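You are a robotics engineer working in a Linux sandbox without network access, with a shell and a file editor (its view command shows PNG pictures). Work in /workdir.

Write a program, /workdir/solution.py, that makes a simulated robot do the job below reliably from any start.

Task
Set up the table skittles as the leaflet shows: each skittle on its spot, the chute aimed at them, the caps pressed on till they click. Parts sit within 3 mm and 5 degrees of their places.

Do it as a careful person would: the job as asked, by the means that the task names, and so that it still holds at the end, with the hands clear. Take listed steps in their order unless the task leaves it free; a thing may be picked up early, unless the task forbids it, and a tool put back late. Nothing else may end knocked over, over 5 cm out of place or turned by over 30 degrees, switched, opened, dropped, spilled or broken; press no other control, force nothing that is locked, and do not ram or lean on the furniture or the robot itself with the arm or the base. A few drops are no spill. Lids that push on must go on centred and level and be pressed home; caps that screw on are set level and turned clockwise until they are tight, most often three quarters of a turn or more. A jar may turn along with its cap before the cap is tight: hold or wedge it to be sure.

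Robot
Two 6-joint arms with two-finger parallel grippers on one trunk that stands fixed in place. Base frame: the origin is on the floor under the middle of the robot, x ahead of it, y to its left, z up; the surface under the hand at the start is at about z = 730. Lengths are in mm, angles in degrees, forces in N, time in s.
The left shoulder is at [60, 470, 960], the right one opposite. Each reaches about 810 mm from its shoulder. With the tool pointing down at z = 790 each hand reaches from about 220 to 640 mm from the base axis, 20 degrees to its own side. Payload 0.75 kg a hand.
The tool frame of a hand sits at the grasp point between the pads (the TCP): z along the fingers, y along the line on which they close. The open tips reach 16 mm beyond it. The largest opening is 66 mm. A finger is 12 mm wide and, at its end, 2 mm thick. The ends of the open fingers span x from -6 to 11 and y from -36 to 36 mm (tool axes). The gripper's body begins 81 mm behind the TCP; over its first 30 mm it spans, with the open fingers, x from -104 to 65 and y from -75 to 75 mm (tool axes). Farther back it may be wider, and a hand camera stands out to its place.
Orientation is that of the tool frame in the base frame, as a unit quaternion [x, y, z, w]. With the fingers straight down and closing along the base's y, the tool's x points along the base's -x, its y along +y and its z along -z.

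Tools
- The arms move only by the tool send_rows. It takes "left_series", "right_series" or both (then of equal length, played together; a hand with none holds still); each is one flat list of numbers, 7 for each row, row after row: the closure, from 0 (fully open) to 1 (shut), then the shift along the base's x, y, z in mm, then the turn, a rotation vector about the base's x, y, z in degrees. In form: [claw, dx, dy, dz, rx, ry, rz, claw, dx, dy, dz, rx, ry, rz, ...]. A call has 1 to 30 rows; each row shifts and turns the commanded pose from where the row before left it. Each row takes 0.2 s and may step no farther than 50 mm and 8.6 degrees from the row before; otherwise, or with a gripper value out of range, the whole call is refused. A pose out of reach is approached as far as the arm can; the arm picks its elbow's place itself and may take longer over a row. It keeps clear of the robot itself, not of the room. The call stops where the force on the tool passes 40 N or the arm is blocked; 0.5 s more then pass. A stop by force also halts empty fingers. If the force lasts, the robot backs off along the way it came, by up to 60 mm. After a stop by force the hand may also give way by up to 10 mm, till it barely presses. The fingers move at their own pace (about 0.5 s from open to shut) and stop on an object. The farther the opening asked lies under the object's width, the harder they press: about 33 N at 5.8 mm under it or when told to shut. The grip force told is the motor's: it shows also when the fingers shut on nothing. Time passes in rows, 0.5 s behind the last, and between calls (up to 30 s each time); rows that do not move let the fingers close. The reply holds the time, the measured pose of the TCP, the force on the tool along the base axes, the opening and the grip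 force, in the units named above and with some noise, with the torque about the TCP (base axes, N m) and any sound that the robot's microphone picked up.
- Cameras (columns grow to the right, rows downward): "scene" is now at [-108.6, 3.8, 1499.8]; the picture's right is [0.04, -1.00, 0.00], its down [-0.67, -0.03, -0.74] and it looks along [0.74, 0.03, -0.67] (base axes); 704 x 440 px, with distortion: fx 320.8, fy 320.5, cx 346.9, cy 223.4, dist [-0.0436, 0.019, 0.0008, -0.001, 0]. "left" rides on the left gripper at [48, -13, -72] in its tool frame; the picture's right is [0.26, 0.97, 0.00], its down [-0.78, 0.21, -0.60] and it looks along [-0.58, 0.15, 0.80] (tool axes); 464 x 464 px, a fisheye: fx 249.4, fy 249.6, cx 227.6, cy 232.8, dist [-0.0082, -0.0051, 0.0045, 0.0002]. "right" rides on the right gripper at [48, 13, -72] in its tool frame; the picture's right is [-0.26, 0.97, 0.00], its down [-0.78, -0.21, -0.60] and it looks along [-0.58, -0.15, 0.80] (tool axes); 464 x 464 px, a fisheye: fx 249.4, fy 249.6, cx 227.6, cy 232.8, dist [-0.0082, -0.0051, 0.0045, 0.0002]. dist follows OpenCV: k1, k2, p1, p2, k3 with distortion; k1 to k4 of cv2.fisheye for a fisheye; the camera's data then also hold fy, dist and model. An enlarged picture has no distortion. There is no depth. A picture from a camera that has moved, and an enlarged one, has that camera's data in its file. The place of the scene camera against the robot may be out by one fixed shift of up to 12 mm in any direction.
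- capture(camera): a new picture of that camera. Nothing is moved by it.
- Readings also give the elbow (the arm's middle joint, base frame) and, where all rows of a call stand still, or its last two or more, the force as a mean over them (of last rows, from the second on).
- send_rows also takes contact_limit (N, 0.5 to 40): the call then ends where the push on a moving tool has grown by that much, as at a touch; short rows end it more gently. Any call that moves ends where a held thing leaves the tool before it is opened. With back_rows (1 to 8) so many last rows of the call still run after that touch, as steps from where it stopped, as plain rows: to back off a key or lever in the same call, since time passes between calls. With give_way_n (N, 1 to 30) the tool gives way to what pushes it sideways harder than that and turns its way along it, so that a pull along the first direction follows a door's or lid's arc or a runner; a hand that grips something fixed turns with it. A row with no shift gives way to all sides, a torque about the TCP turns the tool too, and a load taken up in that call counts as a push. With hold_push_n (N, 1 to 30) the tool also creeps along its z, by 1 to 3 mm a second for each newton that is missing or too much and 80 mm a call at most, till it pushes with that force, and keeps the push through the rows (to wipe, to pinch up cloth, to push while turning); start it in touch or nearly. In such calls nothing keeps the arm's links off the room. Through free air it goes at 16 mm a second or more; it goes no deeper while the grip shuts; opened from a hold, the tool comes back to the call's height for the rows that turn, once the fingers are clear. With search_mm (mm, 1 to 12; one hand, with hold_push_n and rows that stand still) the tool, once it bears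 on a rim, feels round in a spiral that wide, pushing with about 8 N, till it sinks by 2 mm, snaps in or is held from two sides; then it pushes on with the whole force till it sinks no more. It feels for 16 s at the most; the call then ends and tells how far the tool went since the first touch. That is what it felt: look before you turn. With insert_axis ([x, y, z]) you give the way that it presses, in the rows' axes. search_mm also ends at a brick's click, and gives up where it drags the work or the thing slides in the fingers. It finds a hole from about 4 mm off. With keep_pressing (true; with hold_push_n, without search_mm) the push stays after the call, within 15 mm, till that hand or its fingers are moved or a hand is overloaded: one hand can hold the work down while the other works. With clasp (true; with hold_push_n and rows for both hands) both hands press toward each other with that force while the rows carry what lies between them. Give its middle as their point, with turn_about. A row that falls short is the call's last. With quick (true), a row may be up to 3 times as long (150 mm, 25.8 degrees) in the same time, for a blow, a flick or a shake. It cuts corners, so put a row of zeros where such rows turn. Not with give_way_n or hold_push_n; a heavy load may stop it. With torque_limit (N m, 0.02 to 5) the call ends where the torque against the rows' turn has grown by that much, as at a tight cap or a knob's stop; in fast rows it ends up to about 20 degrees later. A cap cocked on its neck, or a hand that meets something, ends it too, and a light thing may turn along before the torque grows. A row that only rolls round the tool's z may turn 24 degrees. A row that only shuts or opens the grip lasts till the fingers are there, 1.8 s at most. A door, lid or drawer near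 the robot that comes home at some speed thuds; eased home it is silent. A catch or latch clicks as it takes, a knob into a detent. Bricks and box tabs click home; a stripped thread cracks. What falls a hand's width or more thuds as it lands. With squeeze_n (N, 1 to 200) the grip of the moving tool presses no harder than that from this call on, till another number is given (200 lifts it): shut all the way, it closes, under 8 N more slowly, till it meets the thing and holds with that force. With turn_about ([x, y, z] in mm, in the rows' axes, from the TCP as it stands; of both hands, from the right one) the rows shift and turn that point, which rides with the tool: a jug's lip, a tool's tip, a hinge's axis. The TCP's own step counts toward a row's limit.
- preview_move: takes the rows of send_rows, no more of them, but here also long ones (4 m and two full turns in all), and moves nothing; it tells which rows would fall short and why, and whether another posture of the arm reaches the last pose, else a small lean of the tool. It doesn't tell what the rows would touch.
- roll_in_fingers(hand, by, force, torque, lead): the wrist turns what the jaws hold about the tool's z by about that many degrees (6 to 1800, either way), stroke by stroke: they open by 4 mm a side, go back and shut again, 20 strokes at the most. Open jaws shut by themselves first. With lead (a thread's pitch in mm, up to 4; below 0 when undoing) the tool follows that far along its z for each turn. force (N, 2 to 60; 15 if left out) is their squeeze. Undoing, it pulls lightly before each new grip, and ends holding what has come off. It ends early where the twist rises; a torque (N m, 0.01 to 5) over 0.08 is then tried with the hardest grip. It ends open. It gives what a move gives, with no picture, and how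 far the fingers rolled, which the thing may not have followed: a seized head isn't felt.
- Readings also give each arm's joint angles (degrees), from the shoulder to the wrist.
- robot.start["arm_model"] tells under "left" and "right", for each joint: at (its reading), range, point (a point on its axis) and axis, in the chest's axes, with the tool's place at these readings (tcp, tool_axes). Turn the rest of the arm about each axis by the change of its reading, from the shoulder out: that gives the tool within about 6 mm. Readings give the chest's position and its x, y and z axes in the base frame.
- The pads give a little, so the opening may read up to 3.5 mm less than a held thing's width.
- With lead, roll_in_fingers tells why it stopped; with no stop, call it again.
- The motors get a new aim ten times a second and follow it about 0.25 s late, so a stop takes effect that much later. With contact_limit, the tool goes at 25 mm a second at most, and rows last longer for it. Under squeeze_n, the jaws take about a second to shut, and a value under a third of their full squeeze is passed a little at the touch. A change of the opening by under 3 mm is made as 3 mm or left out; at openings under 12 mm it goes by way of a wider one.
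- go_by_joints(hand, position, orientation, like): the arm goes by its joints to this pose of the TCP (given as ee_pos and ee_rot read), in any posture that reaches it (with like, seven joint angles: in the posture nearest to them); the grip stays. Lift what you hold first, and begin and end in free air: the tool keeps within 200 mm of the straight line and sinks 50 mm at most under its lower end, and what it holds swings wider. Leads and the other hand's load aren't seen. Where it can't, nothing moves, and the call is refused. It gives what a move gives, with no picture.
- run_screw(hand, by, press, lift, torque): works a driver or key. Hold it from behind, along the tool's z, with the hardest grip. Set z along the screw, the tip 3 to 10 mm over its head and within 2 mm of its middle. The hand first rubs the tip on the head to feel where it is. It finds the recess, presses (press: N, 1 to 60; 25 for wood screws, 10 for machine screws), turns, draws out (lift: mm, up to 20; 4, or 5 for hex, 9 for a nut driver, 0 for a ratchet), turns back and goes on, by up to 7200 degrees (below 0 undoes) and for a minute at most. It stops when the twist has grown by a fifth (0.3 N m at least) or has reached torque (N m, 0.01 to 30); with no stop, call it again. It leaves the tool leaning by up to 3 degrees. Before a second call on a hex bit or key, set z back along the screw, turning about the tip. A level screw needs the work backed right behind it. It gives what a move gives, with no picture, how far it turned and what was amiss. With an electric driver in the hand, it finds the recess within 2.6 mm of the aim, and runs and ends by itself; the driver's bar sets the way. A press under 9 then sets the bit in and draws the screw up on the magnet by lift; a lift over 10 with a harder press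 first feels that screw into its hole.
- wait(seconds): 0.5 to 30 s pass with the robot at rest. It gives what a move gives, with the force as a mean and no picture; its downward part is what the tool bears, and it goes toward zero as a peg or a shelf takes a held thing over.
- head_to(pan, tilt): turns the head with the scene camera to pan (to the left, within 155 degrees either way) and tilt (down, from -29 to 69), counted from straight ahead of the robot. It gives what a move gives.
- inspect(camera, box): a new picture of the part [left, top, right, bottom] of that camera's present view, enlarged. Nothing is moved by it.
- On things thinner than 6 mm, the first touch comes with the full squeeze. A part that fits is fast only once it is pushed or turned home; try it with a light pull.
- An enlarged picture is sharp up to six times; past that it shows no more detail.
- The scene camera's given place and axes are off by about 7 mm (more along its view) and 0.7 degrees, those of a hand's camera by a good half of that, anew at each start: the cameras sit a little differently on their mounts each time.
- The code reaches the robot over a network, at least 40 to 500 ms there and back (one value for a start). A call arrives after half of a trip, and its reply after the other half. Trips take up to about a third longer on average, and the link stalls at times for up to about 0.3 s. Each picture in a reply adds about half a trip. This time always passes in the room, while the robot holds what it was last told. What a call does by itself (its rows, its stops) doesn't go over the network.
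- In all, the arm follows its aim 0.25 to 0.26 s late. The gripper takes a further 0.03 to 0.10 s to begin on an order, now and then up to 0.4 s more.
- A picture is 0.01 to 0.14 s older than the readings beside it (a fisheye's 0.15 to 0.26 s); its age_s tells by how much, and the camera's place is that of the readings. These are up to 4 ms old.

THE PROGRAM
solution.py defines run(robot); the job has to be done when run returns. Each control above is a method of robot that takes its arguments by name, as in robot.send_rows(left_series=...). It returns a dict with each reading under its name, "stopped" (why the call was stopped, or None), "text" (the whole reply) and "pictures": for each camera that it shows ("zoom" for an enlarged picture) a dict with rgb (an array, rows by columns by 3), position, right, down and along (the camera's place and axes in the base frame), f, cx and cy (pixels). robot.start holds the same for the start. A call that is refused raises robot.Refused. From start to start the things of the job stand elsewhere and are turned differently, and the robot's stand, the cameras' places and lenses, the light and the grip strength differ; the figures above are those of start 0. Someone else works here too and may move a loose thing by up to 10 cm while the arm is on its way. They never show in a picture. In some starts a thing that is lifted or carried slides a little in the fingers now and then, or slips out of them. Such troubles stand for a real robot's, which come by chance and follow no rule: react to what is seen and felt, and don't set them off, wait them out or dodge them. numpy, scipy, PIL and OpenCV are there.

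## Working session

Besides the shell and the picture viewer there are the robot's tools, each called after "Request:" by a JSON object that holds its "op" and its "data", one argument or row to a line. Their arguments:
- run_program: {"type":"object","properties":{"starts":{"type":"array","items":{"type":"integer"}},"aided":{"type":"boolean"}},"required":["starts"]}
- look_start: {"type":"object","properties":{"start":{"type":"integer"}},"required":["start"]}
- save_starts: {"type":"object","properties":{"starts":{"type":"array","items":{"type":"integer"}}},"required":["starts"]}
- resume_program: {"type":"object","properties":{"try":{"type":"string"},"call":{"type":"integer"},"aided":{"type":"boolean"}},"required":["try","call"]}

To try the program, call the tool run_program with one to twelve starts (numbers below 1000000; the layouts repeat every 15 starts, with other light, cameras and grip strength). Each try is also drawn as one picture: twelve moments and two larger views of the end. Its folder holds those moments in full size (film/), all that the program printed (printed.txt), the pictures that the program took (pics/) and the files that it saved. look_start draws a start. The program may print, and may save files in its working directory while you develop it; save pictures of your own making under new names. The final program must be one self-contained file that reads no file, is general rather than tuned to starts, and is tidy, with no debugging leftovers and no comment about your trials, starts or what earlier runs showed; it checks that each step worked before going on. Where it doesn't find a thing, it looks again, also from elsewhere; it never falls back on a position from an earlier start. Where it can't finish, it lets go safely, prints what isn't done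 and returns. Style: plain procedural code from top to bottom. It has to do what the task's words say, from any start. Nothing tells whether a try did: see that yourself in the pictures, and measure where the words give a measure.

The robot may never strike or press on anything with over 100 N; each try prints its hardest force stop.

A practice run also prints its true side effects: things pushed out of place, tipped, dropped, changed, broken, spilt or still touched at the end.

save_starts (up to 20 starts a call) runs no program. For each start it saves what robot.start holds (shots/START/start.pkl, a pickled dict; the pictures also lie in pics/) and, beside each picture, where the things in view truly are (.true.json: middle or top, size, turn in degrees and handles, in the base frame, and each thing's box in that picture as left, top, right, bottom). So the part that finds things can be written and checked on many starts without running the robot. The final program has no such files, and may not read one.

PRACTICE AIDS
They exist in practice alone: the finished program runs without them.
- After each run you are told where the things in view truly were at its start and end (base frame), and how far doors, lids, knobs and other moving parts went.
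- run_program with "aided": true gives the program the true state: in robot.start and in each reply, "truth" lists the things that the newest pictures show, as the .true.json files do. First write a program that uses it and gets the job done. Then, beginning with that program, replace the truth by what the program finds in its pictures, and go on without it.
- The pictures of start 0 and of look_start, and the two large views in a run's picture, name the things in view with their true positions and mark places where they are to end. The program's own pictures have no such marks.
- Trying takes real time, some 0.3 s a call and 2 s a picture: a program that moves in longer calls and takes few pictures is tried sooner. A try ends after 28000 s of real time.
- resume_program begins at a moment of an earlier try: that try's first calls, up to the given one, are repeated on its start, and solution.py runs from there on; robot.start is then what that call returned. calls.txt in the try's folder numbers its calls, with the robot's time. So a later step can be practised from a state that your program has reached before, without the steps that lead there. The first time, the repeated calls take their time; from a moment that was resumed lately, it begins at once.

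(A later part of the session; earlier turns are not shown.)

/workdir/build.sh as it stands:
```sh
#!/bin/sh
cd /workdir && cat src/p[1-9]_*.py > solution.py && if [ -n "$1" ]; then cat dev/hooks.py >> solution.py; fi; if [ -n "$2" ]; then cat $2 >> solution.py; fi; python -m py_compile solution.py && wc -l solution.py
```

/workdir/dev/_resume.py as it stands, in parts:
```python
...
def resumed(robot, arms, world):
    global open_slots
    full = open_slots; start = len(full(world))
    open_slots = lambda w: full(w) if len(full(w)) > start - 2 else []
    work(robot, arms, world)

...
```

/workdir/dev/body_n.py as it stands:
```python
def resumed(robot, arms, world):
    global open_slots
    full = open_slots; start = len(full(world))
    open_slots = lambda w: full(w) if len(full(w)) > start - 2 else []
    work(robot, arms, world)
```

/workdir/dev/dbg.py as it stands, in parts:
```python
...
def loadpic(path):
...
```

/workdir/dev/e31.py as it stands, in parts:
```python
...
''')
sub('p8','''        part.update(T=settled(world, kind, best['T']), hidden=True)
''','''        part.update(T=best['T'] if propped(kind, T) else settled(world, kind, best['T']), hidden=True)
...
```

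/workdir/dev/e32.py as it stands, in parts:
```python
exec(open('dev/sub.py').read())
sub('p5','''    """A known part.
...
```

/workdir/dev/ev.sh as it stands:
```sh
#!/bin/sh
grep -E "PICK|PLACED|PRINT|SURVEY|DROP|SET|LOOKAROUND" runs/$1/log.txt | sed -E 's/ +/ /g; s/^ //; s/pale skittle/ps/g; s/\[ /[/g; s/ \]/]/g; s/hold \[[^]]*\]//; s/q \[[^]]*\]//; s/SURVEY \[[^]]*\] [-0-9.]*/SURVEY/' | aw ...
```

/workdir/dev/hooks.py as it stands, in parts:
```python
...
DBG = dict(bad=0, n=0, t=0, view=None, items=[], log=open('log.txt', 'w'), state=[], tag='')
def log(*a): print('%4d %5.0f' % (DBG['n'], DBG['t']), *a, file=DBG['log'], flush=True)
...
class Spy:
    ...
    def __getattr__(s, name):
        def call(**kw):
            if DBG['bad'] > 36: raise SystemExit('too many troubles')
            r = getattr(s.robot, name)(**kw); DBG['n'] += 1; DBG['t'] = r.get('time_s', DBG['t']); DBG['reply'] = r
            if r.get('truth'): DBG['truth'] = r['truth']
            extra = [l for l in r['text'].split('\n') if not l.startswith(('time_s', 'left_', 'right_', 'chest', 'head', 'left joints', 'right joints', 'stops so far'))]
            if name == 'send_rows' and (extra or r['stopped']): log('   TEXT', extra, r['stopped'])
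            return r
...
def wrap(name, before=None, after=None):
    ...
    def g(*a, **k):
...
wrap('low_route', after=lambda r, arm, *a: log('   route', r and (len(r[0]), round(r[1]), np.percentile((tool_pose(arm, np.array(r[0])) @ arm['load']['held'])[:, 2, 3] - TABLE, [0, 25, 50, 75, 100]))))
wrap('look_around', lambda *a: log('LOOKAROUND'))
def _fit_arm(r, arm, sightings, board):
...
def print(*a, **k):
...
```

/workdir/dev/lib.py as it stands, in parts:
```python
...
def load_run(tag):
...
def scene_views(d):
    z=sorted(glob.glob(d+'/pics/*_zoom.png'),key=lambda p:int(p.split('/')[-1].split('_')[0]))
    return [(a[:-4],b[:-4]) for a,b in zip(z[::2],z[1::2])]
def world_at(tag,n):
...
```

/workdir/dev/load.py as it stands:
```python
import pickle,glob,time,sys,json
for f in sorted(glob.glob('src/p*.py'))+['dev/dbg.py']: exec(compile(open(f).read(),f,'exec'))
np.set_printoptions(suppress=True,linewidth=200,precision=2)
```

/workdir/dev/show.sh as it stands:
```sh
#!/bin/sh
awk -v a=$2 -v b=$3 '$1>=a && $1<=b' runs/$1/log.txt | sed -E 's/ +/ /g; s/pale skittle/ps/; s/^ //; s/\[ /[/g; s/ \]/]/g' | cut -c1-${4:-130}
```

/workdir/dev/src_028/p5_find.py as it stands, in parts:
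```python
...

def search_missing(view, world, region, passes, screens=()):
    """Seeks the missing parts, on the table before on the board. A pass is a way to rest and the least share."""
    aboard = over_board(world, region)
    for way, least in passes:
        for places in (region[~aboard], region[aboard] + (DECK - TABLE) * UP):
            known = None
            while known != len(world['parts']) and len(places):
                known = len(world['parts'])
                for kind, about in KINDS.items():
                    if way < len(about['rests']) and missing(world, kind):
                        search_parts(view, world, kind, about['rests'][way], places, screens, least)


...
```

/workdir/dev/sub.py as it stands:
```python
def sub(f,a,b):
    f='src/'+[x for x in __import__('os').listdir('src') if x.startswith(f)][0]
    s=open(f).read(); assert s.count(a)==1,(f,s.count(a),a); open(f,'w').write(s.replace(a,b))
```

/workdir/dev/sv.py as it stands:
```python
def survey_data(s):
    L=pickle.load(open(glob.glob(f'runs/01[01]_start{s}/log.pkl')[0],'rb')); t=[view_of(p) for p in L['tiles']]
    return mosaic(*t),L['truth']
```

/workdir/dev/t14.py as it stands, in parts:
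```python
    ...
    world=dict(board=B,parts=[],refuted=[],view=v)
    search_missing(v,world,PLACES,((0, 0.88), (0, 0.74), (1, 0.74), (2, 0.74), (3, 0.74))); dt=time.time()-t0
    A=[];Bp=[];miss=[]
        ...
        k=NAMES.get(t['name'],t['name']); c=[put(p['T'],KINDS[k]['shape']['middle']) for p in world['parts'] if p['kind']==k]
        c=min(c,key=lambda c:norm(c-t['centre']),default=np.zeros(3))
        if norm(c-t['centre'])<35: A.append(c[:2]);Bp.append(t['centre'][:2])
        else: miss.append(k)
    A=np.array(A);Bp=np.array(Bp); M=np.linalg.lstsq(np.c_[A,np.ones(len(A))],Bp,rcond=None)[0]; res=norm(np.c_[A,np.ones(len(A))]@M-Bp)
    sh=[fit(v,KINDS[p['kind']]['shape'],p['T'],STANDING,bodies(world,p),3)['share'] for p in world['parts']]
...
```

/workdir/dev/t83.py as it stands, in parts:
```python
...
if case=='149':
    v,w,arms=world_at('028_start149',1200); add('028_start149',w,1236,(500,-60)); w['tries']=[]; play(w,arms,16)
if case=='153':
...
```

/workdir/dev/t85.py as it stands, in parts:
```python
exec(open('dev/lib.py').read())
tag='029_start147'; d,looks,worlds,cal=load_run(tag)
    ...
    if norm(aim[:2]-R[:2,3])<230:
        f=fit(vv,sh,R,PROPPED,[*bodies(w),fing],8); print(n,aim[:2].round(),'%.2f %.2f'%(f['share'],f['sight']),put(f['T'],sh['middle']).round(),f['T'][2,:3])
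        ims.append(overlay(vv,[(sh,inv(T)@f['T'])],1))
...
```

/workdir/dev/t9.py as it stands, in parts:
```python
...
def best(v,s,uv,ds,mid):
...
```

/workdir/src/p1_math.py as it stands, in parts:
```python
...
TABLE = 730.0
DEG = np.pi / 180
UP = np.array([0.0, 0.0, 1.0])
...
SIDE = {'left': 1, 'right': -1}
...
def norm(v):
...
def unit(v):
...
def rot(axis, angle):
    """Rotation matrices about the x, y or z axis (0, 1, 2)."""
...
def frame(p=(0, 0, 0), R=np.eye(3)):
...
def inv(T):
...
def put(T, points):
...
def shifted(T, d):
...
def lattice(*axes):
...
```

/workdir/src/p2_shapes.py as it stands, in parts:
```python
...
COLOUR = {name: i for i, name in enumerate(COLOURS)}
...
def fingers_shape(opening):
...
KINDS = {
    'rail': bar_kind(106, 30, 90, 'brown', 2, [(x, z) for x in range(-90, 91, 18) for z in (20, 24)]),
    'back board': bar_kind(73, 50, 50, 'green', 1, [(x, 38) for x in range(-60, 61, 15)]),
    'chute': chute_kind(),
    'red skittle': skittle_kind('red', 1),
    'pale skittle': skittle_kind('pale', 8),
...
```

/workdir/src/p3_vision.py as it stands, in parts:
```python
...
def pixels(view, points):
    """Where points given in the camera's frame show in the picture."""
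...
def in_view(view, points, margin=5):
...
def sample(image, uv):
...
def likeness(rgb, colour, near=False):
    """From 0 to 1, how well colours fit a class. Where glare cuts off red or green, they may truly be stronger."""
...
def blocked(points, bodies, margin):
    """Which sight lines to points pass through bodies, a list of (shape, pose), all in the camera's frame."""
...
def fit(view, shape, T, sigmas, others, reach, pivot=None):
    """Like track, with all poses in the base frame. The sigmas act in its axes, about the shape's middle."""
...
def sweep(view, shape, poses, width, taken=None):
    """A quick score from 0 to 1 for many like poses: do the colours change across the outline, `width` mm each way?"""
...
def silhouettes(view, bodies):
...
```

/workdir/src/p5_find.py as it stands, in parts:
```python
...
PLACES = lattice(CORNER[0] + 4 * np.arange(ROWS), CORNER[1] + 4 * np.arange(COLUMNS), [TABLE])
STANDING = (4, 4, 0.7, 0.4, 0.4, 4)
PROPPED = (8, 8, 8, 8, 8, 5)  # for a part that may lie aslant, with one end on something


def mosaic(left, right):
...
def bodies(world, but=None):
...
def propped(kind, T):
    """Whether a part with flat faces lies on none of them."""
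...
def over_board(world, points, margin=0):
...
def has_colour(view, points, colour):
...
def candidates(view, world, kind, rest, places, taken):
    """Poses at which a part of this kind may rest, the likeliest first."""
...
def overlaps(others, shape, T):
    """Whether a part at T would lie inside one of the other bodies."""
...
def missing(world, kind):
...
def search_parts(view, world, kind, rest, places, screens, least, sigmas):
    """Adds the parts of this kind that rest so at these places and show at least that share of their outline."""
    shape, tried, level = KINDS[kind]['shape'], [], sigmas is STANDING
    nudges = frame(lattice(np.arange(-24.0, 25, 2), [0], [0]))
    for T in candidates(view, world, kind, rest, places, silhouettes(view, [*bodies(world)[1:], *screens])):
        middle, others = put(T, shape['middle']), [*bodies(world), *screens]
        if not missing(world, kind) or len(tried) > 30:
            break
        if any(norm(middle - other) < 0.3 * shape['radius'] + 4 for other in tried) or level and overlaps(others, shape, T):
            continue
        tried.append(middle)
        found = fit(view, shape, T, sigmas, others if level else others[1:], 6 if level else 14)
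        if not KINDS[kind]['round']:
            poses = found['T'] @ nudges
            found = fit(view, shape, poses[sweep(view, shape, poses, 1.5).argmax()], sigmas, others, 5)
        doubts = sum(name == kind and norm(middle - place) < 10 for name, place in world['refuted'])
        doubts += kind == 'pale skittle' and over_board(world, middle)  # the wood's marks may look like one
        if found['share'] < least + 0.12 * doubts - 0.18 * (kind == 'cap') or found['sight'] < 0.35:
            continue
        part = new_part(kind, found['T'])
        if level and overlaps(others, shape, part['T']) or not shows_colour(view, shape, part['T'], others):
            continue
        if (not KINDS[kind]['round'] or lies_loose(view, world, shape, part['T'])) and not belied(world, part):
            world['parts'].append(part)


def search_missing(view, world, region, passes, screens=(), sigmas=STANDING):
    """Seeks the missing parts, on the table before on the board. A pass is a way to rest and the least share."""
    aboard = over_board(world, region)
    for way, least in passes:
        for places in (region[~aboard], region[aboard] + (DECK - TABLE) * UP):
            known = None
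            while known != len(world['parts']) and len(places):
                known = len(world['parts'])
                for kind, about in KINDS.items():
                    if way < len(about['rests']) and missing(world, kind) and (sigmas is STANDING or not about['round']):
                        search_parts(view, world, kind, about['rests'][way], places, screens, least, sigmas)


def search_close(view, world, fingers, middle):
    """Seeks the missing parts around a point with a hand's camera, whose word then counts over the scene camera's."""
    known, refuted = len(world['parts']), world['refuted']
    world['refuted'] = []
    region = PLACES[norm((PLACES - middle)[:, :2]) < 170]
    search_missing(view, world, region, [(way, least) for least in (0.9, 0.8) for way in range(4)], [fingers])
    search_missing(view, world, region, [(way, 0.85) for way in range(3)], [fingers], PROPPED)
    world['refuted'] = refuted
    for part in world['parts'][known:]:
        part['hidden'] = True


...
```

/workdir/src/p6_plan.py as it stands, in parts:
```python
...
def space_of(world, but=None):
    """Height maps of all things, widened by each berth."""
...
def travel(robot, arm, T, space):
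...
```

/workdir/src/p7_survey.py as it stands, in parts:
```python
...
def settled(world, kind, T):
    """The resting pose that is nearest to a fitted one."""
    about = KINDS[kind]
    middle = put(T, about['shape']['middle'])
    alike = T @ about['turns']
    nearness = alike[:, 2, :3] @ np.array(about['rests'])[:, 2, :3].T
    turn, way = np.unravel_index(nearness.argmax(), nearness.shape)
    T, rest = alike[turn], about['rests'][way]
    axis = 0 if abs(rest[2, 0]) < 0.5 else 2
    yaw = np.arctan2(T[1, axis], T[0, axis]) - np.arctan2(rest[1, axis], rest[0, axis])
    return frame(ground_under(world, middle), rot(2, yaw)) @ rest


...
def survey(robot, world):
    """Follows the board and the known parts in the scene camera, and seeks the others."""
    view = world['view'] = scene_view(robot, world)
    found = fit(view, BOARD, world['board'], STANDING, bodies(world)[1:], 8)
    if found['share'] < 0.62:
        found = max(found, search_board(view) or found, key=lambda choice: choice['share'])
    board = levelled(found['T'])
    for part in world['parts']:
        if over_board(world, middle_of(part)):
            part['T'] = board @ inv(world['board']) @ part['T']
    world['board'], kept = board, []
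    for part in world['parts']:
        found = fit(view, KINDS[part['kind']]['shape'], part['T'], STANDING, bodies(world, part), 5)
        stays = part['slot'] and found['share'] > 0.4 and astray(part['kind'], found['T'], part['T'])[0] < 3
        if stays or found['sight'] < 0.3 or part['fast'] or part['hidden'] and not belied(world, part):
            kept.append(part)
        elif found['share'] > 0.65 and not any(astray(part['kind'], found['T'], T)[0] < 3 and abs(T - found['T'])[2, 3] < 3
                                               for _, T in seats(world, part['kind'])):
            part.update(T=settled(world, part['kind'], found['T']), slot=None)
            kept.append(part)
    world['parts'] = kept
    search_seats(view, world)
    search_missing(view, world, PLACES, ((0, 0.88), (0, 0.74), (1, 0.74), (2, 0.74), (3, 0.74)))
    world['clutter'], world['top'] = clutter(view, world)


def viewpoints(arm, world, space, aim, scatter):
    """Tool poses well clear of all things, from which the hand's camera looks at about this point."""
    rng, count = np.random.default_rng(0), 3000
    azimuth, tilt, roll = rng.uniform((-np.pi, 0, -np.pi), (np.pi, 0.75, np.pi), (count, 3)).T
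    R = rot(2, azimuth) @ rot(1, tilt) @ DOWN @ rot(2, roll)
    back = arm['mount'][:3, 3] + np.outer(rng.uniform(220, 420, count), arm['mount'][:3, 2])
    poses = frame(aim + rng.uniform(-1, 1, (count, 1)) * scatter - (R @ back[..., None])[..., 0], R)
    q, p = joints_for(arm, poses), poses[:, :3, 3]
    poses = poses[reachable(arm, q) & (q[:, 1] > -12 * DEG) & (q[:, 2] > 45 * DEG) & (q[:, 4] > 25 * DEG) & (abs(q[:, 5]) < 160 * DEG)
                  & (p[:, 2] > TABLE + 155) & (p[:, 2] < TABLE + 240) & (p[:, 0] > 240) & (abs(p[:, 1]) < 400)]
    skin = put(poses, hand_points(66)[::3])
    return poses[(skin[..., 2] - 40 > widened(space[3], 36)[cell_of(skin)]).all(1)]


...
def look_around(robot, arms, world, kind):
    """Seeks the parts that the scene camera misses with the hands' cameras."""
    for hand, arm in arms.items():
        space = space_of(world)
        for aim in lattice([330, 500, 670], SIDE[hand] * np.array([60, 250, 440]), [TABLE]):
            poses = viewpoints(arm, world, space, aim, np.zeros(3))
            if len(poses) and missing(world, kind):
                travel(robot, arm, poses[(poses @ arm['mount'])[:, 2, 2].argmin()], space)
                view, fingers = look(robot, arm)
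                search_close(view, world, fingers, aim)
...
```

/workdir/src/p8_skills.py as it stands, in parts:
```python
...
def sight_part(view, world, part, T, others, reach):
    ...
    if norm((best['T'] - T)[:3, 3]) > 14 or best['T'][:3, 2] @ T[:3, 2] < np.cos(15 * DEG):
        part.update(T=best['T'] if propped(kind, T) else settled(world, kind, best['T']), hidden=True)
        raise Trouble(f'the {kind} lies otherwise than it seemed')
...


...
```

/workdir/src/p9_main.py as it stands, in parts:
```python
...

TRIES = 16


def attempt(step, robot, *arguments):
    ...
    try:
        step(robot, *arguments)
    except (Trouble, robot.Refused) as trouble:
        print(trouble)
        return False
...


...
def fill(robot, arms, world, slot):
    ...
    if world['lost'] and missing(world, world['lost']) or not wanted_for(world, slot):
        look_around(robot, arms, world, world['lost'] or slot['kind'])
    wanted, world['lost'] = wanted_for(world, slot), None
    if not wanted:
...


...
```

View /workdir/v/see.jpg

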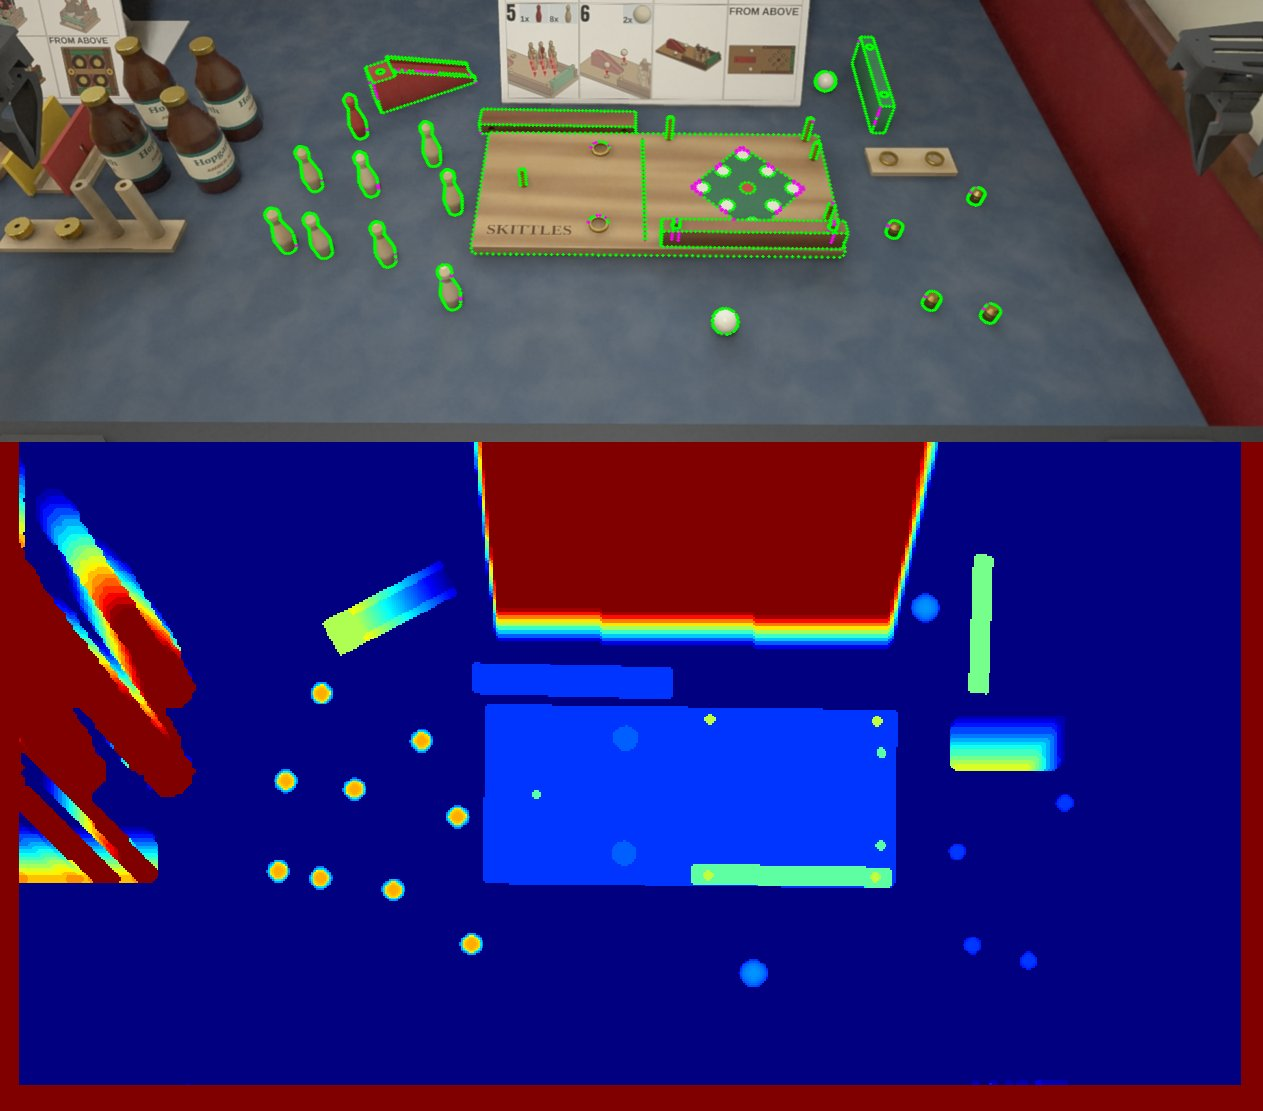

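```bash
cd /workdir && export OMP_NUM_THREADS=1 OPENBLAS_NUM_THREADS=1 && cat > dev/e33.py <<'EOF'
exec(open('dev/sub.py').read())
sub('p5',"""        if level and overlaps(others, shape, part['T']) or not shows_colour""","""        if overlaps(others, shape, shifted(part['T'], 3 * UP * (not level))) or not shows_colour""")
sub('p5',"""    search_missing(view, world, region, [(way, least) for least in (0.9, 0.8) for way in range(4)], [fingers])
    search_missing(view, world, region, [(way, 0.85) for way in range(3)], [fingers], PROPPED)
""","""    search_missing(view, world, region, [(way, least, STANDING) for least in (0.9, 0.8) for way in range(4)] + ASLANT, [fingers])
""")
sub('p5','''def search_missing(view, world, region, passes, screens=(), sigmas=STANDING):
    """Seeks the missing parts, on the table before on the board. A pass is a way to rest and the least share."""
    aboard = over_board(world, region)
    for way, least in passes:
''','''def search_missing(view, world, region, passes, screens=()):
    """Seeks the missing parts, on the table before on the board. A pass is a way to rest, the least share and the sigmas."""
    aboard = over_board(world, region)
    for way, least, sigmas in passes:
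''')
sub('p5','''on something
''','''on something
ASLANT = [(way, 0.85, PROPPED) for way in range(3)]
''')
sub('p7',"""    search_missing(view, world, PLACES, ((0, 0.88), (0, 0.74), (1, 0.74), (2, 0.74), (3, 0.74)))
""","""    search_missing(view, world, PLACES, [(0, 0.88, STANDING), *[(way, 0.74, STANDING) for way in range(4)], *ASLANT])
""")
EOF
python dev/e33.py; sed -i "s/((0, 0.88), (0, 0.74), (1, 0.74), (2, 0.74), (3, 0.74))/[(0, 0.88, STANDING), *[(way, 0.74, STANDING) for way in range(4)], *ASLANT]/" dev/t14.py; cat > dev/t86.py <<'EOF'
exec(open('dev/lib.py').read())
for a in sys.argv[1:]:
    tag,n=a.split('@'); v,w,arms=world_at(tag,int(n)); w['refuted']=[]; k=len(w['parts']); t=time.time()
    search_missing(v,w,PLACES,ASLANT)
    for q in w['parts'][k:]: print(a,q['kind'],put(q['T'],[(-106,0,15),(106,0,15)]).round().tolist(),q['T'][2,:3],'%.2f'%fit(v,KINDS[q['kind']]['shape'],q['T'],STANDING,bodies(w,q),4)['share'])
    print(a,'%.0fs'%(time.time()-t),flush=True)
EOF
(timeout 500 python dev/t86.py 029_start147@99 029_start147@136 029_start147@188 > /tmp/a.txt 2>&1 & timeout 500 python dev/t86.py 029_start147@240 029_start147@290 028_start147@95 > /tmp/b.txt 2>&1; wait); cat /tmp/a.txt /tmp/b.txt
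```

```text
029_start147@99 3s
029_start147@136 3s
029_start147@188 3s
029_start147@240 3s
029_start147@290 3s
028_start147@95 rail [[466.0, -226.0, 765.0], [576.0, -47.0, 738.0]] [-0.13  0.97 -0.22] 0.96
028_start147@95 7s
```

```bash
cd /workdir && export OMP_NUM_THREADS=1 OPENBLAS_NUM_THREADS=1 && cat > dev/t87.py <<'EOF'
exec(open('dev/lib.py').read())
for n in (99,136):
  v,w,arms=world_at('029_start147',n); w['refuted']=[]; kind='rail'; sh=KINDS[kind]['shape']; others=bodies(w)
  region=PLACES[norm((PLACES-(516,-135,730))[:,:2])<80]; ab=over_board(w,region)
  for way in (0,1):
    for places in (region[~ab],region[ab]+18*UP):
      c=candidates(v,w,kind,KINDS[kind]['rests'][way],places,silhouettes(v,others[1:]))
      print(n,way,places[0,2],len(c))
      for T in c[:3]:
        f=fit(v,sh,T,PROPPED,others[1:],14); g=fit(v,sh,f['T'],PROPPED,others,5); h=fit(v,sh,g['T'],PROPPED,others[1:],5)
        print('  ',put(T,sh['middle']).round(),'%.2f'%sweep(v,sh,T[None],2.2)[0],*['| %.2f %s %s'%(x['share'],put(x['T'],sh['middle']).round(),x['T'][2,:3]) for x in (f,g)],overlaps(others,sh,shifted(g['T'],3*UP)))
EOF
python dev/t87.py
```

```text
99 0 730.0 0
99 0 748.0 0
99 1 730.0 0
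99 1 748.0 0
136 0 730.0 0
136 0 748.0 0
136 1 730.0 0
136 1 748.0 0
```

```bash
cd /workdir && export OMP_NUM_THREADS=1 OPENBLAS_NUM_THREADS=1 && cat > dev/t87.py <<'EOF'
exec(open('dev/lib.py').read())
for tag,n in (('029_start147',99),('028_start147',95)):
  v,w,arms=world_at(tag,n); w['refuted']=[]; kind='rail'; sh=KINDS[kind]['shape']; others=bodies(w)
  region=PLACES[norm((PLACES-(516,-135,730))[:,:2])<60]
  for way in (0,1):
    rest=KINDS[kind]['rests'][way]
    for z in (0,9,18):
      places=region+z*UP; col=has_colour(v,places+0.7*put(rest,sh['middle']),sh['colour'])
      for width in (2.2,4):
        sc=np.array([sweep(v,sh,frame(places,rot(2,y))@rest,width) for y in np.arange(0,np.pi,5/sh['radius'])])
        y,i=np.unravel_index((sc*col).argmax(),sc.shape); T=frame(places[i],rot(2,y*5/sh['radius']))@rest
        f=fit(v,sh,T,PROPPED,others[1:],14); g=fit(v,sh,f['T'],PROPPED,others,5)
        print(n,way,z,width,col.sum(),'%.2f %.2f'%(sc.max(),(sc*col).max()),places[i],*['| %.2f %s %s'%(x['share'],put(x['T'],sh['middle']).round(),x['T'][2,:3]) for x in (g,)],overlaps(others,sh,shifted(g['T'],3*UP)))
EOF
python dev/t87.py
```

```text
99 0 0 2.2 104 0.27 0.26 [ 536. -108.  730.] | 0.49 [ 535. -108.  750.] [ 0.01 -0.2   0.98] True
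99 0 0 4 104 0.34 0.31 [548. -88. 730.] | 0.44 [546. -83. 750.] [-0.   -0.2   0.98] True
99 0 9 2.2 110 0.26 0.24 [ 524. -116.  739.] | 0.61 [ 521. -124.  757.] [ 0.01 -0.21  0.98] True
99 0 9 4 110 0.35 0.32 [540. -84. 739.] | 0.44 [539. -83. 759.] [-0.04 -0.21  0.98] False
99 0 18 2.2 115 0.26 0.24 [532. -84. 748.] | 0.46 [531. -83. 767.] [-0.04 -0.2   0.98] False
99 0 18 4 115 0.33 0.33 [536. -80. 748.] | 0.46 [533. -82. 765.] [-0.09 -0.21  0.97] False
99 1 0 2.2 100 0.28 0.24 [ 544. -108.  730.] | 0.59 [ 545. -109.  740.] [ 0.02  0.97 -0.22] True
99 1 0 4 100 0.40 0.35 [ 544. -112.  730.] | 0.62 [ 545. -112.  739.] [-0.02  0.98 -0.22] True
99 1 9 2.2 107 0.27 0.23 [ 532. -116.  739.] | 0.65 [ 534. -117.  748.] [-0.02  0.97 -0.23] True
99 1 9 4 107 0.40 0.34 [ 536. -112.  739.] | 0.62 [ 537. -112.  747.] [-0.02  0.97 -0.23] True
99 1 18 2.2 114 0.25 0.24 [536. -88. 748.] | 0.52 [539. -89. 756.] [ 0.02  0.97 -0.24] True
99 1 18 4 114 0.37 0.33 [540. -84. 748.] | 0.51 [543. -78. 757.] [ 0.05  0.97 -0.24] False
95 0 0 2.2 323 0.56 0.55 [ 524. -140.  730.] | 0.75 [ 520. -139.  751.] [ 0.01 -0.23  0.97] True
95 0 0 4 323 0.78 0.78 [ 520. -140.  730.] | 0.76 [ 521. -138.  751.] [ 0.01 -0.23  0.97] True
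95 0 9 2.2 325 0.59 0.59 [ 516. -132.  739.] | 0.75 [ 517. -137.  755.] [-0.01 -0.23  0.97] True
95 0 9 4 325 0.77 0.77 [ 516. -136.  739.] | 0.75 [ 517. -137.  755.] [-0.01 -0.23  0.97] True
95 0 18 2.2 319 0.59 0.59 [ 508. -132.  748.] | 0.76 [ 511. -135.  762.] [-0.05 -0.21  0.98] False
95 0 18 4 319 0.74 0.74 [ 508. -132.  748.] | 0.76 [ 511. -135.  762.] [-0.05 -0.21  0.98] False
95 1 0 2.2 322 0.65 0.65 [ 528. -140.  730.] | 0.98 [ 527. -138.  744.] [-0.11  0.97 -0.21] True
95 1 0 4 322 0.88 0.88 [ 532. -140.  730.] | 0.98 [ 529. -138.  742.] [-0.1   0.97 -0.21] True
95 1 9 2.2 324 0.59 0.59 [ 524. -132.  739.] | 0.96 [ 523. -137.  749.] [-0.12  0.97 -0.22] False
95 1 9 4 324 0.85 0.85 [ 524. -140.  739.] | 0.95 [ 527. -141.  743.] [-0.02  0.98 -0.22] True
95 1 18 2.2 321 0.58 0.58 [ 520. -136.  748.] | 0.96 [ 519. -136.  753.] [-0.13  0.97 -0.22] False
95 1 18 4 321 0.83 0.83 [ 516. -136.  748.] | 0.96 [ 518. -136.  755.] [-0.14  0.97 -0.22] False
```

```bash
cd /workdir && export OMP_NUM_THREADS=1 OPENBLAS_NUM_THREADS=1 && sed -n 1,32p src/p2_shapes.py; grep -n "def loadpic" -A8 dev/dbg.py; cat > dev/t87.py <<'EOF'
exec(open('dev/lib.py').read())
ims=[]
for tag,n in (('029_start147',99),('029_start147',136),('028_start147',95),('028_start147',133)):
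  v,w,arms=world_at(tag,n); c=pixels(v,put(inv(v['T']),np.array([516,-135,765.]))); x,y=c.astype(int)
  rgb=sample(v['rgb'],c[None])[0]; l=np.log(rgb+6); print(tag,n,w['gains'],rgb,l[0]-l[1],l[2]-l[1],v['rgb'].shape)
  im=np.clip(v['rgb'][y-80:y+80,x-130:x+130,::-1],0,255).astype('u1'); lk=(likeness(v['rgb'],COLOUR['brown'])[y-80:y+80,x-130:x+130]*255).astype('u1')
  ims+=[cv2.resize(np.vstack([im,cv2.cvtColor(lk,8)]),None,fx=1.5,fy=1.5)]
cv2.imwrite('v/see.jpg',np.hstack(ims),[1,88])
EOF
python dev/t87.py
```

```text
# ---------------------------------------------------------------- shapes

# Bounds of log(red / green), log(blue / green) and brightness, and how far gloss may shift the first two from close by.
COLOURS = {
    'any': (-9, 9, -9, 9, -99, 999, 0),
    'table': (-0.6, 0.03, 0.0, 0.7, -99, 999, 0),
    'wood': (0.08, 0.62, -0.85, -0.2, 25, 999, 0.08),
    'pale': (0.02, 0.42, -0.68, -0.1, 30, 999, 0.08),
    'brown': (0.3, 1.0, -0.8, -0.03, 12, 999, 0.13),
    'red': (0.62, 9, -0.55, 0.45, 20, 999, 0.22),
    'green': (-9, -0.25, -0.9, -0.03, 15, 999, 0.17),
    'white': (-0.12, 0.18, -0.3, 0.1, 55, 999, 0.13),
    'cream': (-0.12, 0.18, -0.3, 0.1, 45, 999, 0.35),
    'brass': (-0.1, 0.75, -9, -0.3, 10, 999, 0),
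    'gold': (-0.3, 1.0, -9, -0.63, 10, 999, 0),
    'sheen': (-0.5, 1.5, -9, 0.0, -99, 999, 0),
    'dull': (-9, 9, -0.7, 9, -99, 999, 0),
    'ink': (0.08, 0.9, -0.85, -0.1, 10, 235, 0),
    'finger': (-0.2, 0.4, -0.55, 0.3, -99, 165, 0),
}
COLOUR = {name: i for i, name in enumerate(COLOURS)}
BOUNDS = np.array(list(COLOURS.values()), np.float32)


def new_shape(colour):
    """Convex solids with their corners, and edge samples.

    A sample is a point, its tangent, its outward direction, the normals of the two faces that meet there,
    the colours inside and outside, and whether it also shows when both faces are seen.
    """
    return {'colour': COLOUR[colour], 'solids': [], 'corners': [], 'edges': np.zeros((0, 18)), 'cones': []}

16:def loadpic(path):
17-    import json
18-    j=json.load(open(path+'.json')); j['rgb']=cv2.imread(path+'.png')[...,::-1]; return view_of(j)
029_start147 99 [1.02 1.   0.98] [0. 0. 0.] 0.0 0.0 (442, 146, 3)
029_start147 136 [1.02 1.   0.98] [0. 0. 0.] 0.0 0.0 (442, 146, 3)
028_start147 95 [1.02 1.   0.98] [125.53  80.14  52.89] 0.42323208 -0.3803563 (442, 1264, 3)
028_start147 133 [1.02 1.   0.98] [126.39  81.08  54.19] 0.41885567 -0.36938095 (442, 1264, 3)
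```

View /workdir/v/see.jpg

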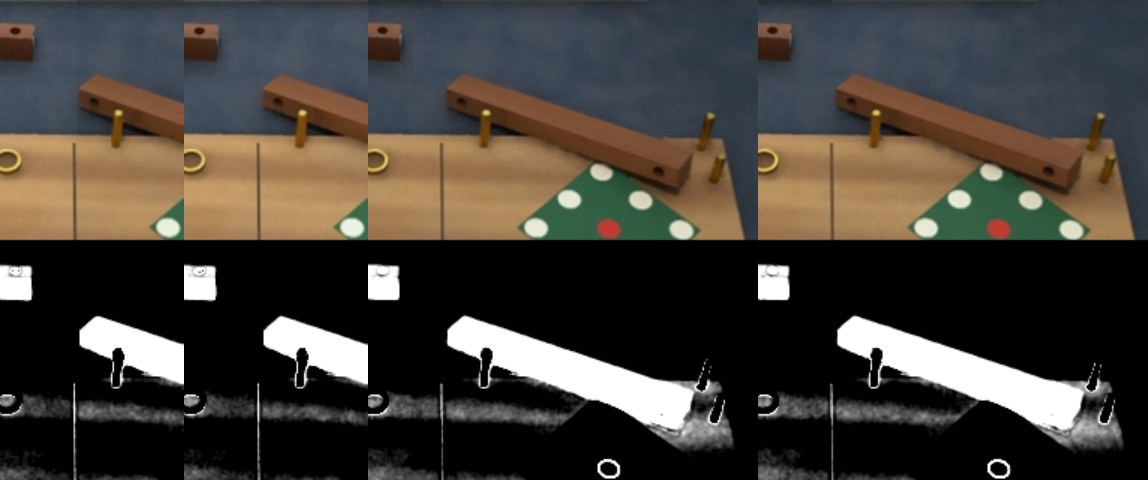

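```bash
cd /workdir && export OMP_NUM_THREADS=1 OPENBLAS_NUM_THREADS=1 && sed -i 's/    return \[(a\[:-4\],b\[:-4\]) for a,b in zip(z\[::2\],z\[1::2\])\]/    z=z[len(z)%2:]\n&/' dev/lib.py && (timeout 500 python dev/t86.py 029_start147@99 029_start147@136 029_start147@188 029_start147@342 > /tmp/a.txt 2>&1 & timeout 500 python dev/t86.py 029_start147@240 029_start147@290 029_start147@394 029_start147@446 > /tmp/b.txt 2>&1; wait); cat /tmp/a.txt /tmp/b.txt
```

```text
029_start147@99 rail [[466.0, -226.0, 765.0], [576.0, -47.0, 738.0]] [-0.13  0.97 -0.22] 0.96
029_start147@99 7s
029_start147@136 rail [[463.0, -225.0, 768.0], [574.0, -47.0, 740.0]] [-0.13  0.97 -0.22] 0.96
029_start147@136 7s
029_start147@188 rail [[465.0, -226.0, 765.0], [575.0, -47.0, 739.0]] [-0.13  0.97 -0.22] 0.96
029_start147@188 7s
029_start147@342 rail [[464.0, -225.0, 767.0], [575.0, -47.0, 739.0]] [-0.13  0.97 -0.22] 0.96
029_start147@342 7s
029_start147@240 rail [[465.0, -226.0, 765.0], [576.0, -47.0, 738.0]] [-0.13  0.97 -0.22] 0.96
029_start147@240 7s
029_start147@290 rail [[466.0, -226.0, 764.0], [576.0, -47.0, 738.0]] [-0.13  0.97 -0.22] 0.96
029_start147@290 7s
029_start147@394 rail [[464.0, -226.0, 766.0], [575.0, -47.0, 739.0]] [-0.13  0.97 -0.22] 0.96
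029_start147@394 7s
029_start147@446 rail [[462.0, -225.0, 769.0], [574.0, -47.0, 740.0]] [-0.14  0.97 -0.22] 0.96
029_start147@446 7s
```

```bash
cd /workdir && export OMP_NUM_THREADS=1 OPENBLAS_NUM_THREADS=1 && cat > dev/e34.py <<'EOF'
exec(open('dev/sub.py').read())
sub('p7','''    """The resting pose that is nearest to a fitted one."""
    about = KINDS[kind]
''','''    """The resting pose that is nearest to a fitted one."""
    if propped(kind, T):
        return T
    about = KINDS[kind]
''')
sub('p8',"T=best['T'] if propped(kind, T) else settled(world, kind, best['T'])","T=settled(world, kind, best['T'])")
sub('p7','''def viewpoints(arm, world, space, aim, scatter):
    """Tool poses well clear of all things, from which the hand's camera looks at about this point."""
    rng, count = np.random.default_rng(0), 3000
''','''def viewpoints(arm, world, space, aim, scatter, sight=UP):
    """Tool poses well clear of all things, from which the hand's camera sees about this point in the direction `sight`."""
    rng, count = np.random.default_rng(len(world['tries'])), 3000
''')
sub('p7',"arm['mount'][:3, 2])\n","arm['mount'][:3, :3] @ sight)\n")
sub('p7','''    """Seeks the parts that the scene camera misses with the hands' cameras."""
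    for hand''','''    """Seeks the parts that the scene camera misses with the hands' cameras, which look past the finger tips."""
    sight = unit(np.array([0, -0.45, 1]))
    for hand''')
sub('p7','''np.zeros(3))
            if len(poses) and missing(world, kind):
                travel(robot, arm, poses[(poses @ arm['mount'])[:, 2, 2].argmin()], space)
''','''np.zeros(3), sight)
            if len(poses) and missing(world, kind):
                travel(robot, arm, poses[((poses @ arm['mount'])[:, 2, :3] @ sight).argmin()], space)
''')
sub('p9','''        look_around(robot, arms, world, world['lost'] or slot['kind'])
''','''        world['tries'] += [id(slot)] * 2
        look_around(robot, arms, world, world['lost'] or slot['kind'])
''')
sub('p9',"TRIES = 16\n","TRIES = 16  # for each slot; a search with the hands' cameras counts as two more\n")
EOF
python dev/e34.py; cat > dev/t88.py <<'EOF'
exec(open('dev/lib.py').read())
v,w,arms=world_at('028_start149',1200); space=space_of(w)
d,looks,worlds,cal=load_run('028_start149'); vv=loadpic(looks[1236][0])
for rise in (0,.3,.45,.6):
    sight=unit(np.array([0,-rise,1.])); out=[]; cover=np.zeros(len(PLACES))
    for hand,arm in arms.items():
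        for aim in lattice([330, 500, 670], SIDE[hand] * np.array([60, 250, 440]), [TABLE]):
            poses=viewpoints(arm,w,space,aim,np.zeros(3),sight)
            if not len(poses): out.append('-'); continue
            P=poses[((poses@arm['mount'])[:,2,:3]@sight).argmin()]; C=P@arm['mount']
            near=norm((PLACES-aim)[:,:2])<170; X=put(inv(C),PLACES[near]); ok=in_view(vv,X)&~blocked(X,[(fingers_shape(66),inv(arm['mount']))],0); cover[near]+=ok
            out.append('%.0f/%.0f'%(100*ok.mean(),np.arccos(-C[2,:3]@sight)/DEG))
    area=(PLACES[:,0]>240)&(PLACES[:,0]<760)&(abs(PLACES[:,1])<520)
    print(rise,' '.join(out),'covered',(cover[area]>0).mean().round(3),(cover[area]>1).mean().round(3))
EOF
python dev/t88.py
```

```text
0 81/3 85/1 84/12 84/3 85/3 88/21 91/25 80/4 89/22 85/3 85/1 83/13 83/5 85/3 89/13 89/22 83/5 89/15 covered 0.996 0.766
0.3 92/1 92/1 93/5 92/3 92/1 93/9 92/15 93/3 93/9 94/1 94/1 93/7 91/2 94/1 92/7 93/16 91/2 93/13 covered 0.999 0.798
0.45 95/1 95/1 95/7 95/2 95/1 97/8 94/19 95/6 93/14 91/0 87/1 90/7 94/1 87/1 89/7 96/17 95/5 90/10 covered 1.0 0.844
0.6 83/0 83/0 92/1 83/3 83/0 86/6 97/17 86/7 95/13 89/0 89/0 89/3 83/1 89/0 89/3 92/20 86/7 89/5 covered 1.0 0.819
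```

```bash
cd /workdir && export OMP_NUM_THREADS=1 OPENBLAS_NUM_THREADS=1 && python - <<'EOF'
s=open('dev/hooks.py').read()
s=s.replace("wrap('look_around', lambda *a: log('LOOKAROUND'))","def _around(*a):\n    log('LOOKAROUND'); DBG['around'] = DBG.get('around', 0) + 1\n    if DBG['around'] > DBG.get('most', 4): raise SystemExit('too many searches')\nwrap('look_around', _around)")
s=s.replace("DBG['bad'] > 36","DBG['bad'] > DBG.get('worst', 30)")
open('dev/hooks.py','w').write(s)
s=open('dev/body_n.py').read()
open('dev/body_n.py','w').write(s.replace("    global open_slots\n","    global open_slots\n    DBG.update(most=1, worst=4)\n"))
EOF
python dev/mkresume.py 028_start147 95 dev/body_n.py && ./build.sh dev dev/_resume.py
```

```text
1988 solution.py
```

Request:
{"op": "resume_program", "data": {
  "try": "028_start147",
  "call": 95
}}

```text
start 147: the program ran to its end; ended at 658 s after 131 calls; force stops 0; side effects: none; picture: runs/030_start147/film.png
truly, at the start (base frame, mm): skittle board middle [415.0, -60.0, 759.0], turned -92.0 degrees; side rail middle [629.0, 91.0, 745.0], turned -95.0 degrees; side rail middle [567.0, -158.0, 745.0], turned -104.0 degrees; green back board middle [394.0, -490.0, 755.0], turned 2.0 degrees; red chute middle [678.0, 298.0, 762.0], turned 63.0 degrees; pale skittle middle [576.0, 142.0, 766.0], turned 106.0 degrees; pale skittle middle [343.0, 237.0, 766.0], turned -78.0 degrees; pale skittle middle [508.0, 307.0, 766.0], turned -89.0 degrees; pale skittle middle [549.0, 200.0, 766.0], turned -88.0 degrees; red skittle middle [503.0, 221.0, 766.0], turned -106.0 degrees; pale skittle middle [576.0, 276.0, 766.0], turned -107.0 degrees; pale skittle middle [443.0, 205.0, 766.0],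 turned -102.0 degrees; pale skittle middle [461.0, 262.0, 766.0], turned -14.0 degrees; pale skittle middle [293.0, 207.0, 766.0], turned -38.0 degrees; cream ball middle [748.0, -459.0, 744.0], turned -177.0 degrees; cream ball middle [573.0, -501.0, 744.0], turned -135.0 degrees
truly, at the end (base frame, mm): skittle board middle [415.0, -60.0, 759.0], turned -92.0 degrees; side rail middle [496.0, -172.0, 763.0], turned 88.0 degrees; side rail middle [328.0, -168.0, 763.0], turned -92.0 degrees; green back board middle [394.0, -490.0, 755.0], turned 2.0 degrees; red chute middle [678.0, 298.0, 762.0], turned 63.0 degrees; pale skittle middle [576.0, 142.0, 766.0], turned 106.0 degrees; pale skittle middle [343.0, 237.0, 766.0], turned -78.0 degrees; pale skittle middle [508.0, 307.0, 766.0], turned -89.0 degrees; pale skittle middle [549.0, 200.0, 766.0], turned -88.0 degrees; red skittle middle [503.0, 221.0, 766.0], turned -106.0 degrees; pale skittle middle [576.0, 276.0, 766.0], turned -107.0 degrees; pale skittle middle [443.0, 205.0, 766.0], turned -102.0 degrees; pale skittle middle [461.0, 262.0, 766.0], turned -14.0 degrees; pale skittle middle [293.0, 207.0, 766.0], turned -38.0 degrees; cream ball middle [748.0, -459.0, 744.0], turned -177.0 degrees; cream ball middle [573.0, -501.0, 744.0], turned -135.0 degrees
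the rail is not where it was seen
the skittles are set up
```

```bash
cd /workdir; dev/ev.sh 030_start147 0 2000 | cut -c1-120 | head -30
```

```text
99 310 SURVEY missing [] fallen ['rail'] filled 0
99 310 PICK rail right [520.7 -139.1 750.3]  tilt 36 tip 13  -> [383. -322.5 836.] False
108 358 SET
117 388 PICK rail right [370.7 -314.8 836.]  tilt 40 tip 0  -> [335.3 -155.8 748.] True
120 397 PRINT the rail is not where it was seen
125 410 SURVEY missing [] fallen ['rail'] filled 0
125 410 PICK rail right [414.9 -215.6 757.]  tilt 41 tip 0  -> [385. -300. 836.] False
136 456 SET
143 476 PICK rail right [369.9 -299.6 836.]  tilt 53 tip -0  -> [335.3 -155.9 748.] True
169 530 PLACED rail [0.5 0.8 -0.1] yaw -0.0
174 541 SURVEY missing [] fallen [] filled 1
174 541 PICK rail left [634.3 106.4 745.]  tilt 31 tip -30  -> [415. 30. 748.] False
184 569 SET
194 598 PICK rail right [414.6 30. 763.]  tilt 17 tip 0  -> [503.3 -158.6 748.] True
221 647 PLACED rail [-0.8 -0.1 -0.1] yaw -0.2
226 658 SURVEY missing [] fallen [] filled 2
226 658 PRINT the skittles are set up
```

```bash
cd /workdir; cp -r src dev/src_030; dev/show.sh 030_start147 104 119 110 | grep -v "fit rail"; echo; dev/show.sh 030_start147 133 143 110 | grep -v "fit rail"
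```

```text
105 355 lower 38 miss [-0.6 -0.5 0.3] rot 0.2 F [-1.4 -2.1 0.6]
106 357 fingers 0 29.7 F [-2.6 -1.9 0.7]
108 358 in hand [0.3 0.1 2.9] [-2.6 -3. 0.2] open 29.2
108 358 SET
108 358 route (59, 28, array([51.9, 100.5, 138.7, 147. , 160.8]))
111 374 lower 28 miss [2.7 -0.2 2.3] rot 0.9 F [-1.6 0.6 1.1]
112 374 in hand [0. 0. 3.2] [-1.9 -6.2 0.3] open 29.1
113 377 lower 20 miss [-1.4 0.9 2.] rot 0.5 F [-1.5 0.3 1.5]
114 378 lower 7 miss [1. 0.6 2.9] rot 0.6 F [-3.3 -1.1 8.3]
114 378 sink [1.5 3.1]
114 378 release [1.5 3.1] F [-3.3 -1.1 8.3]
115 380 fingers 48 48.1 F [-0.3 0.1 -0.5]
117 388 PICK rail right [370.7 -314.8 836.] hold [8.5 0. 26.3] tilt 40 tip 0 q [49. 11. 135. -60. 47. 128.] ->
119 397 lower 15 miss [-1.1 1.5 1.] rot 0.6 F [0.5 1.3 1.3]

133 454 lower 20 miss [-1.2 -1.5 -1.2] rot 0.3 F [-3.8 -3.5 1.4]
134 455 fingers 0 29.1 F [-3.9 -3.2 2.6]
136 456 in hand [0.6 0. -1.7] [-0.3 0.1 -0.] open 29.1
136 456 SET
136 456 route (37, 16, array([50.7, 74.9, 97.1, 144.1, 150.6]))
138 467 lower 16 miss [1.5 0.5 0.4] rot 0.5 F [1.3 1.2 0.3]
139 467 in hand [0.6 -0. -1.6] [-0.1 0.2 0.1] open 29.1
140 469 lower 20 miss [-0.1 0.7 1.2] rot 0.2 F [1.4 0.3 0.1]
141 471 lower 7 miss [-0.1 0.4 0.4] rot 0.2 F [-1. 2.5 4.2]
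141 471 sink [0.7 0.4]
141 471 release [0.7 0.4] F [-1. 2.5 4.2]
142 473 fingers 48 48.1 F [-0.1 -0.3 -0.6]
143 476 PICK rail right [369.9 -299.6 836.] hold [25.8 0. 28.2] tilt 53 tip -0 q [50. 5. 151. -106. 43. 150.] 
```

```bash
cd /workdir && python - <<'EOF'
exec(open('dev/sub.py').read())
sub('p9',"except (Trouble, robot.Refused) as trouble:\n        print(trouble)","except (Trouble, robot.Refused, ValueError) as trouble:\n        print(trouble)")
EOF
./build.sh dev
```

```text
1969 solution.py
```

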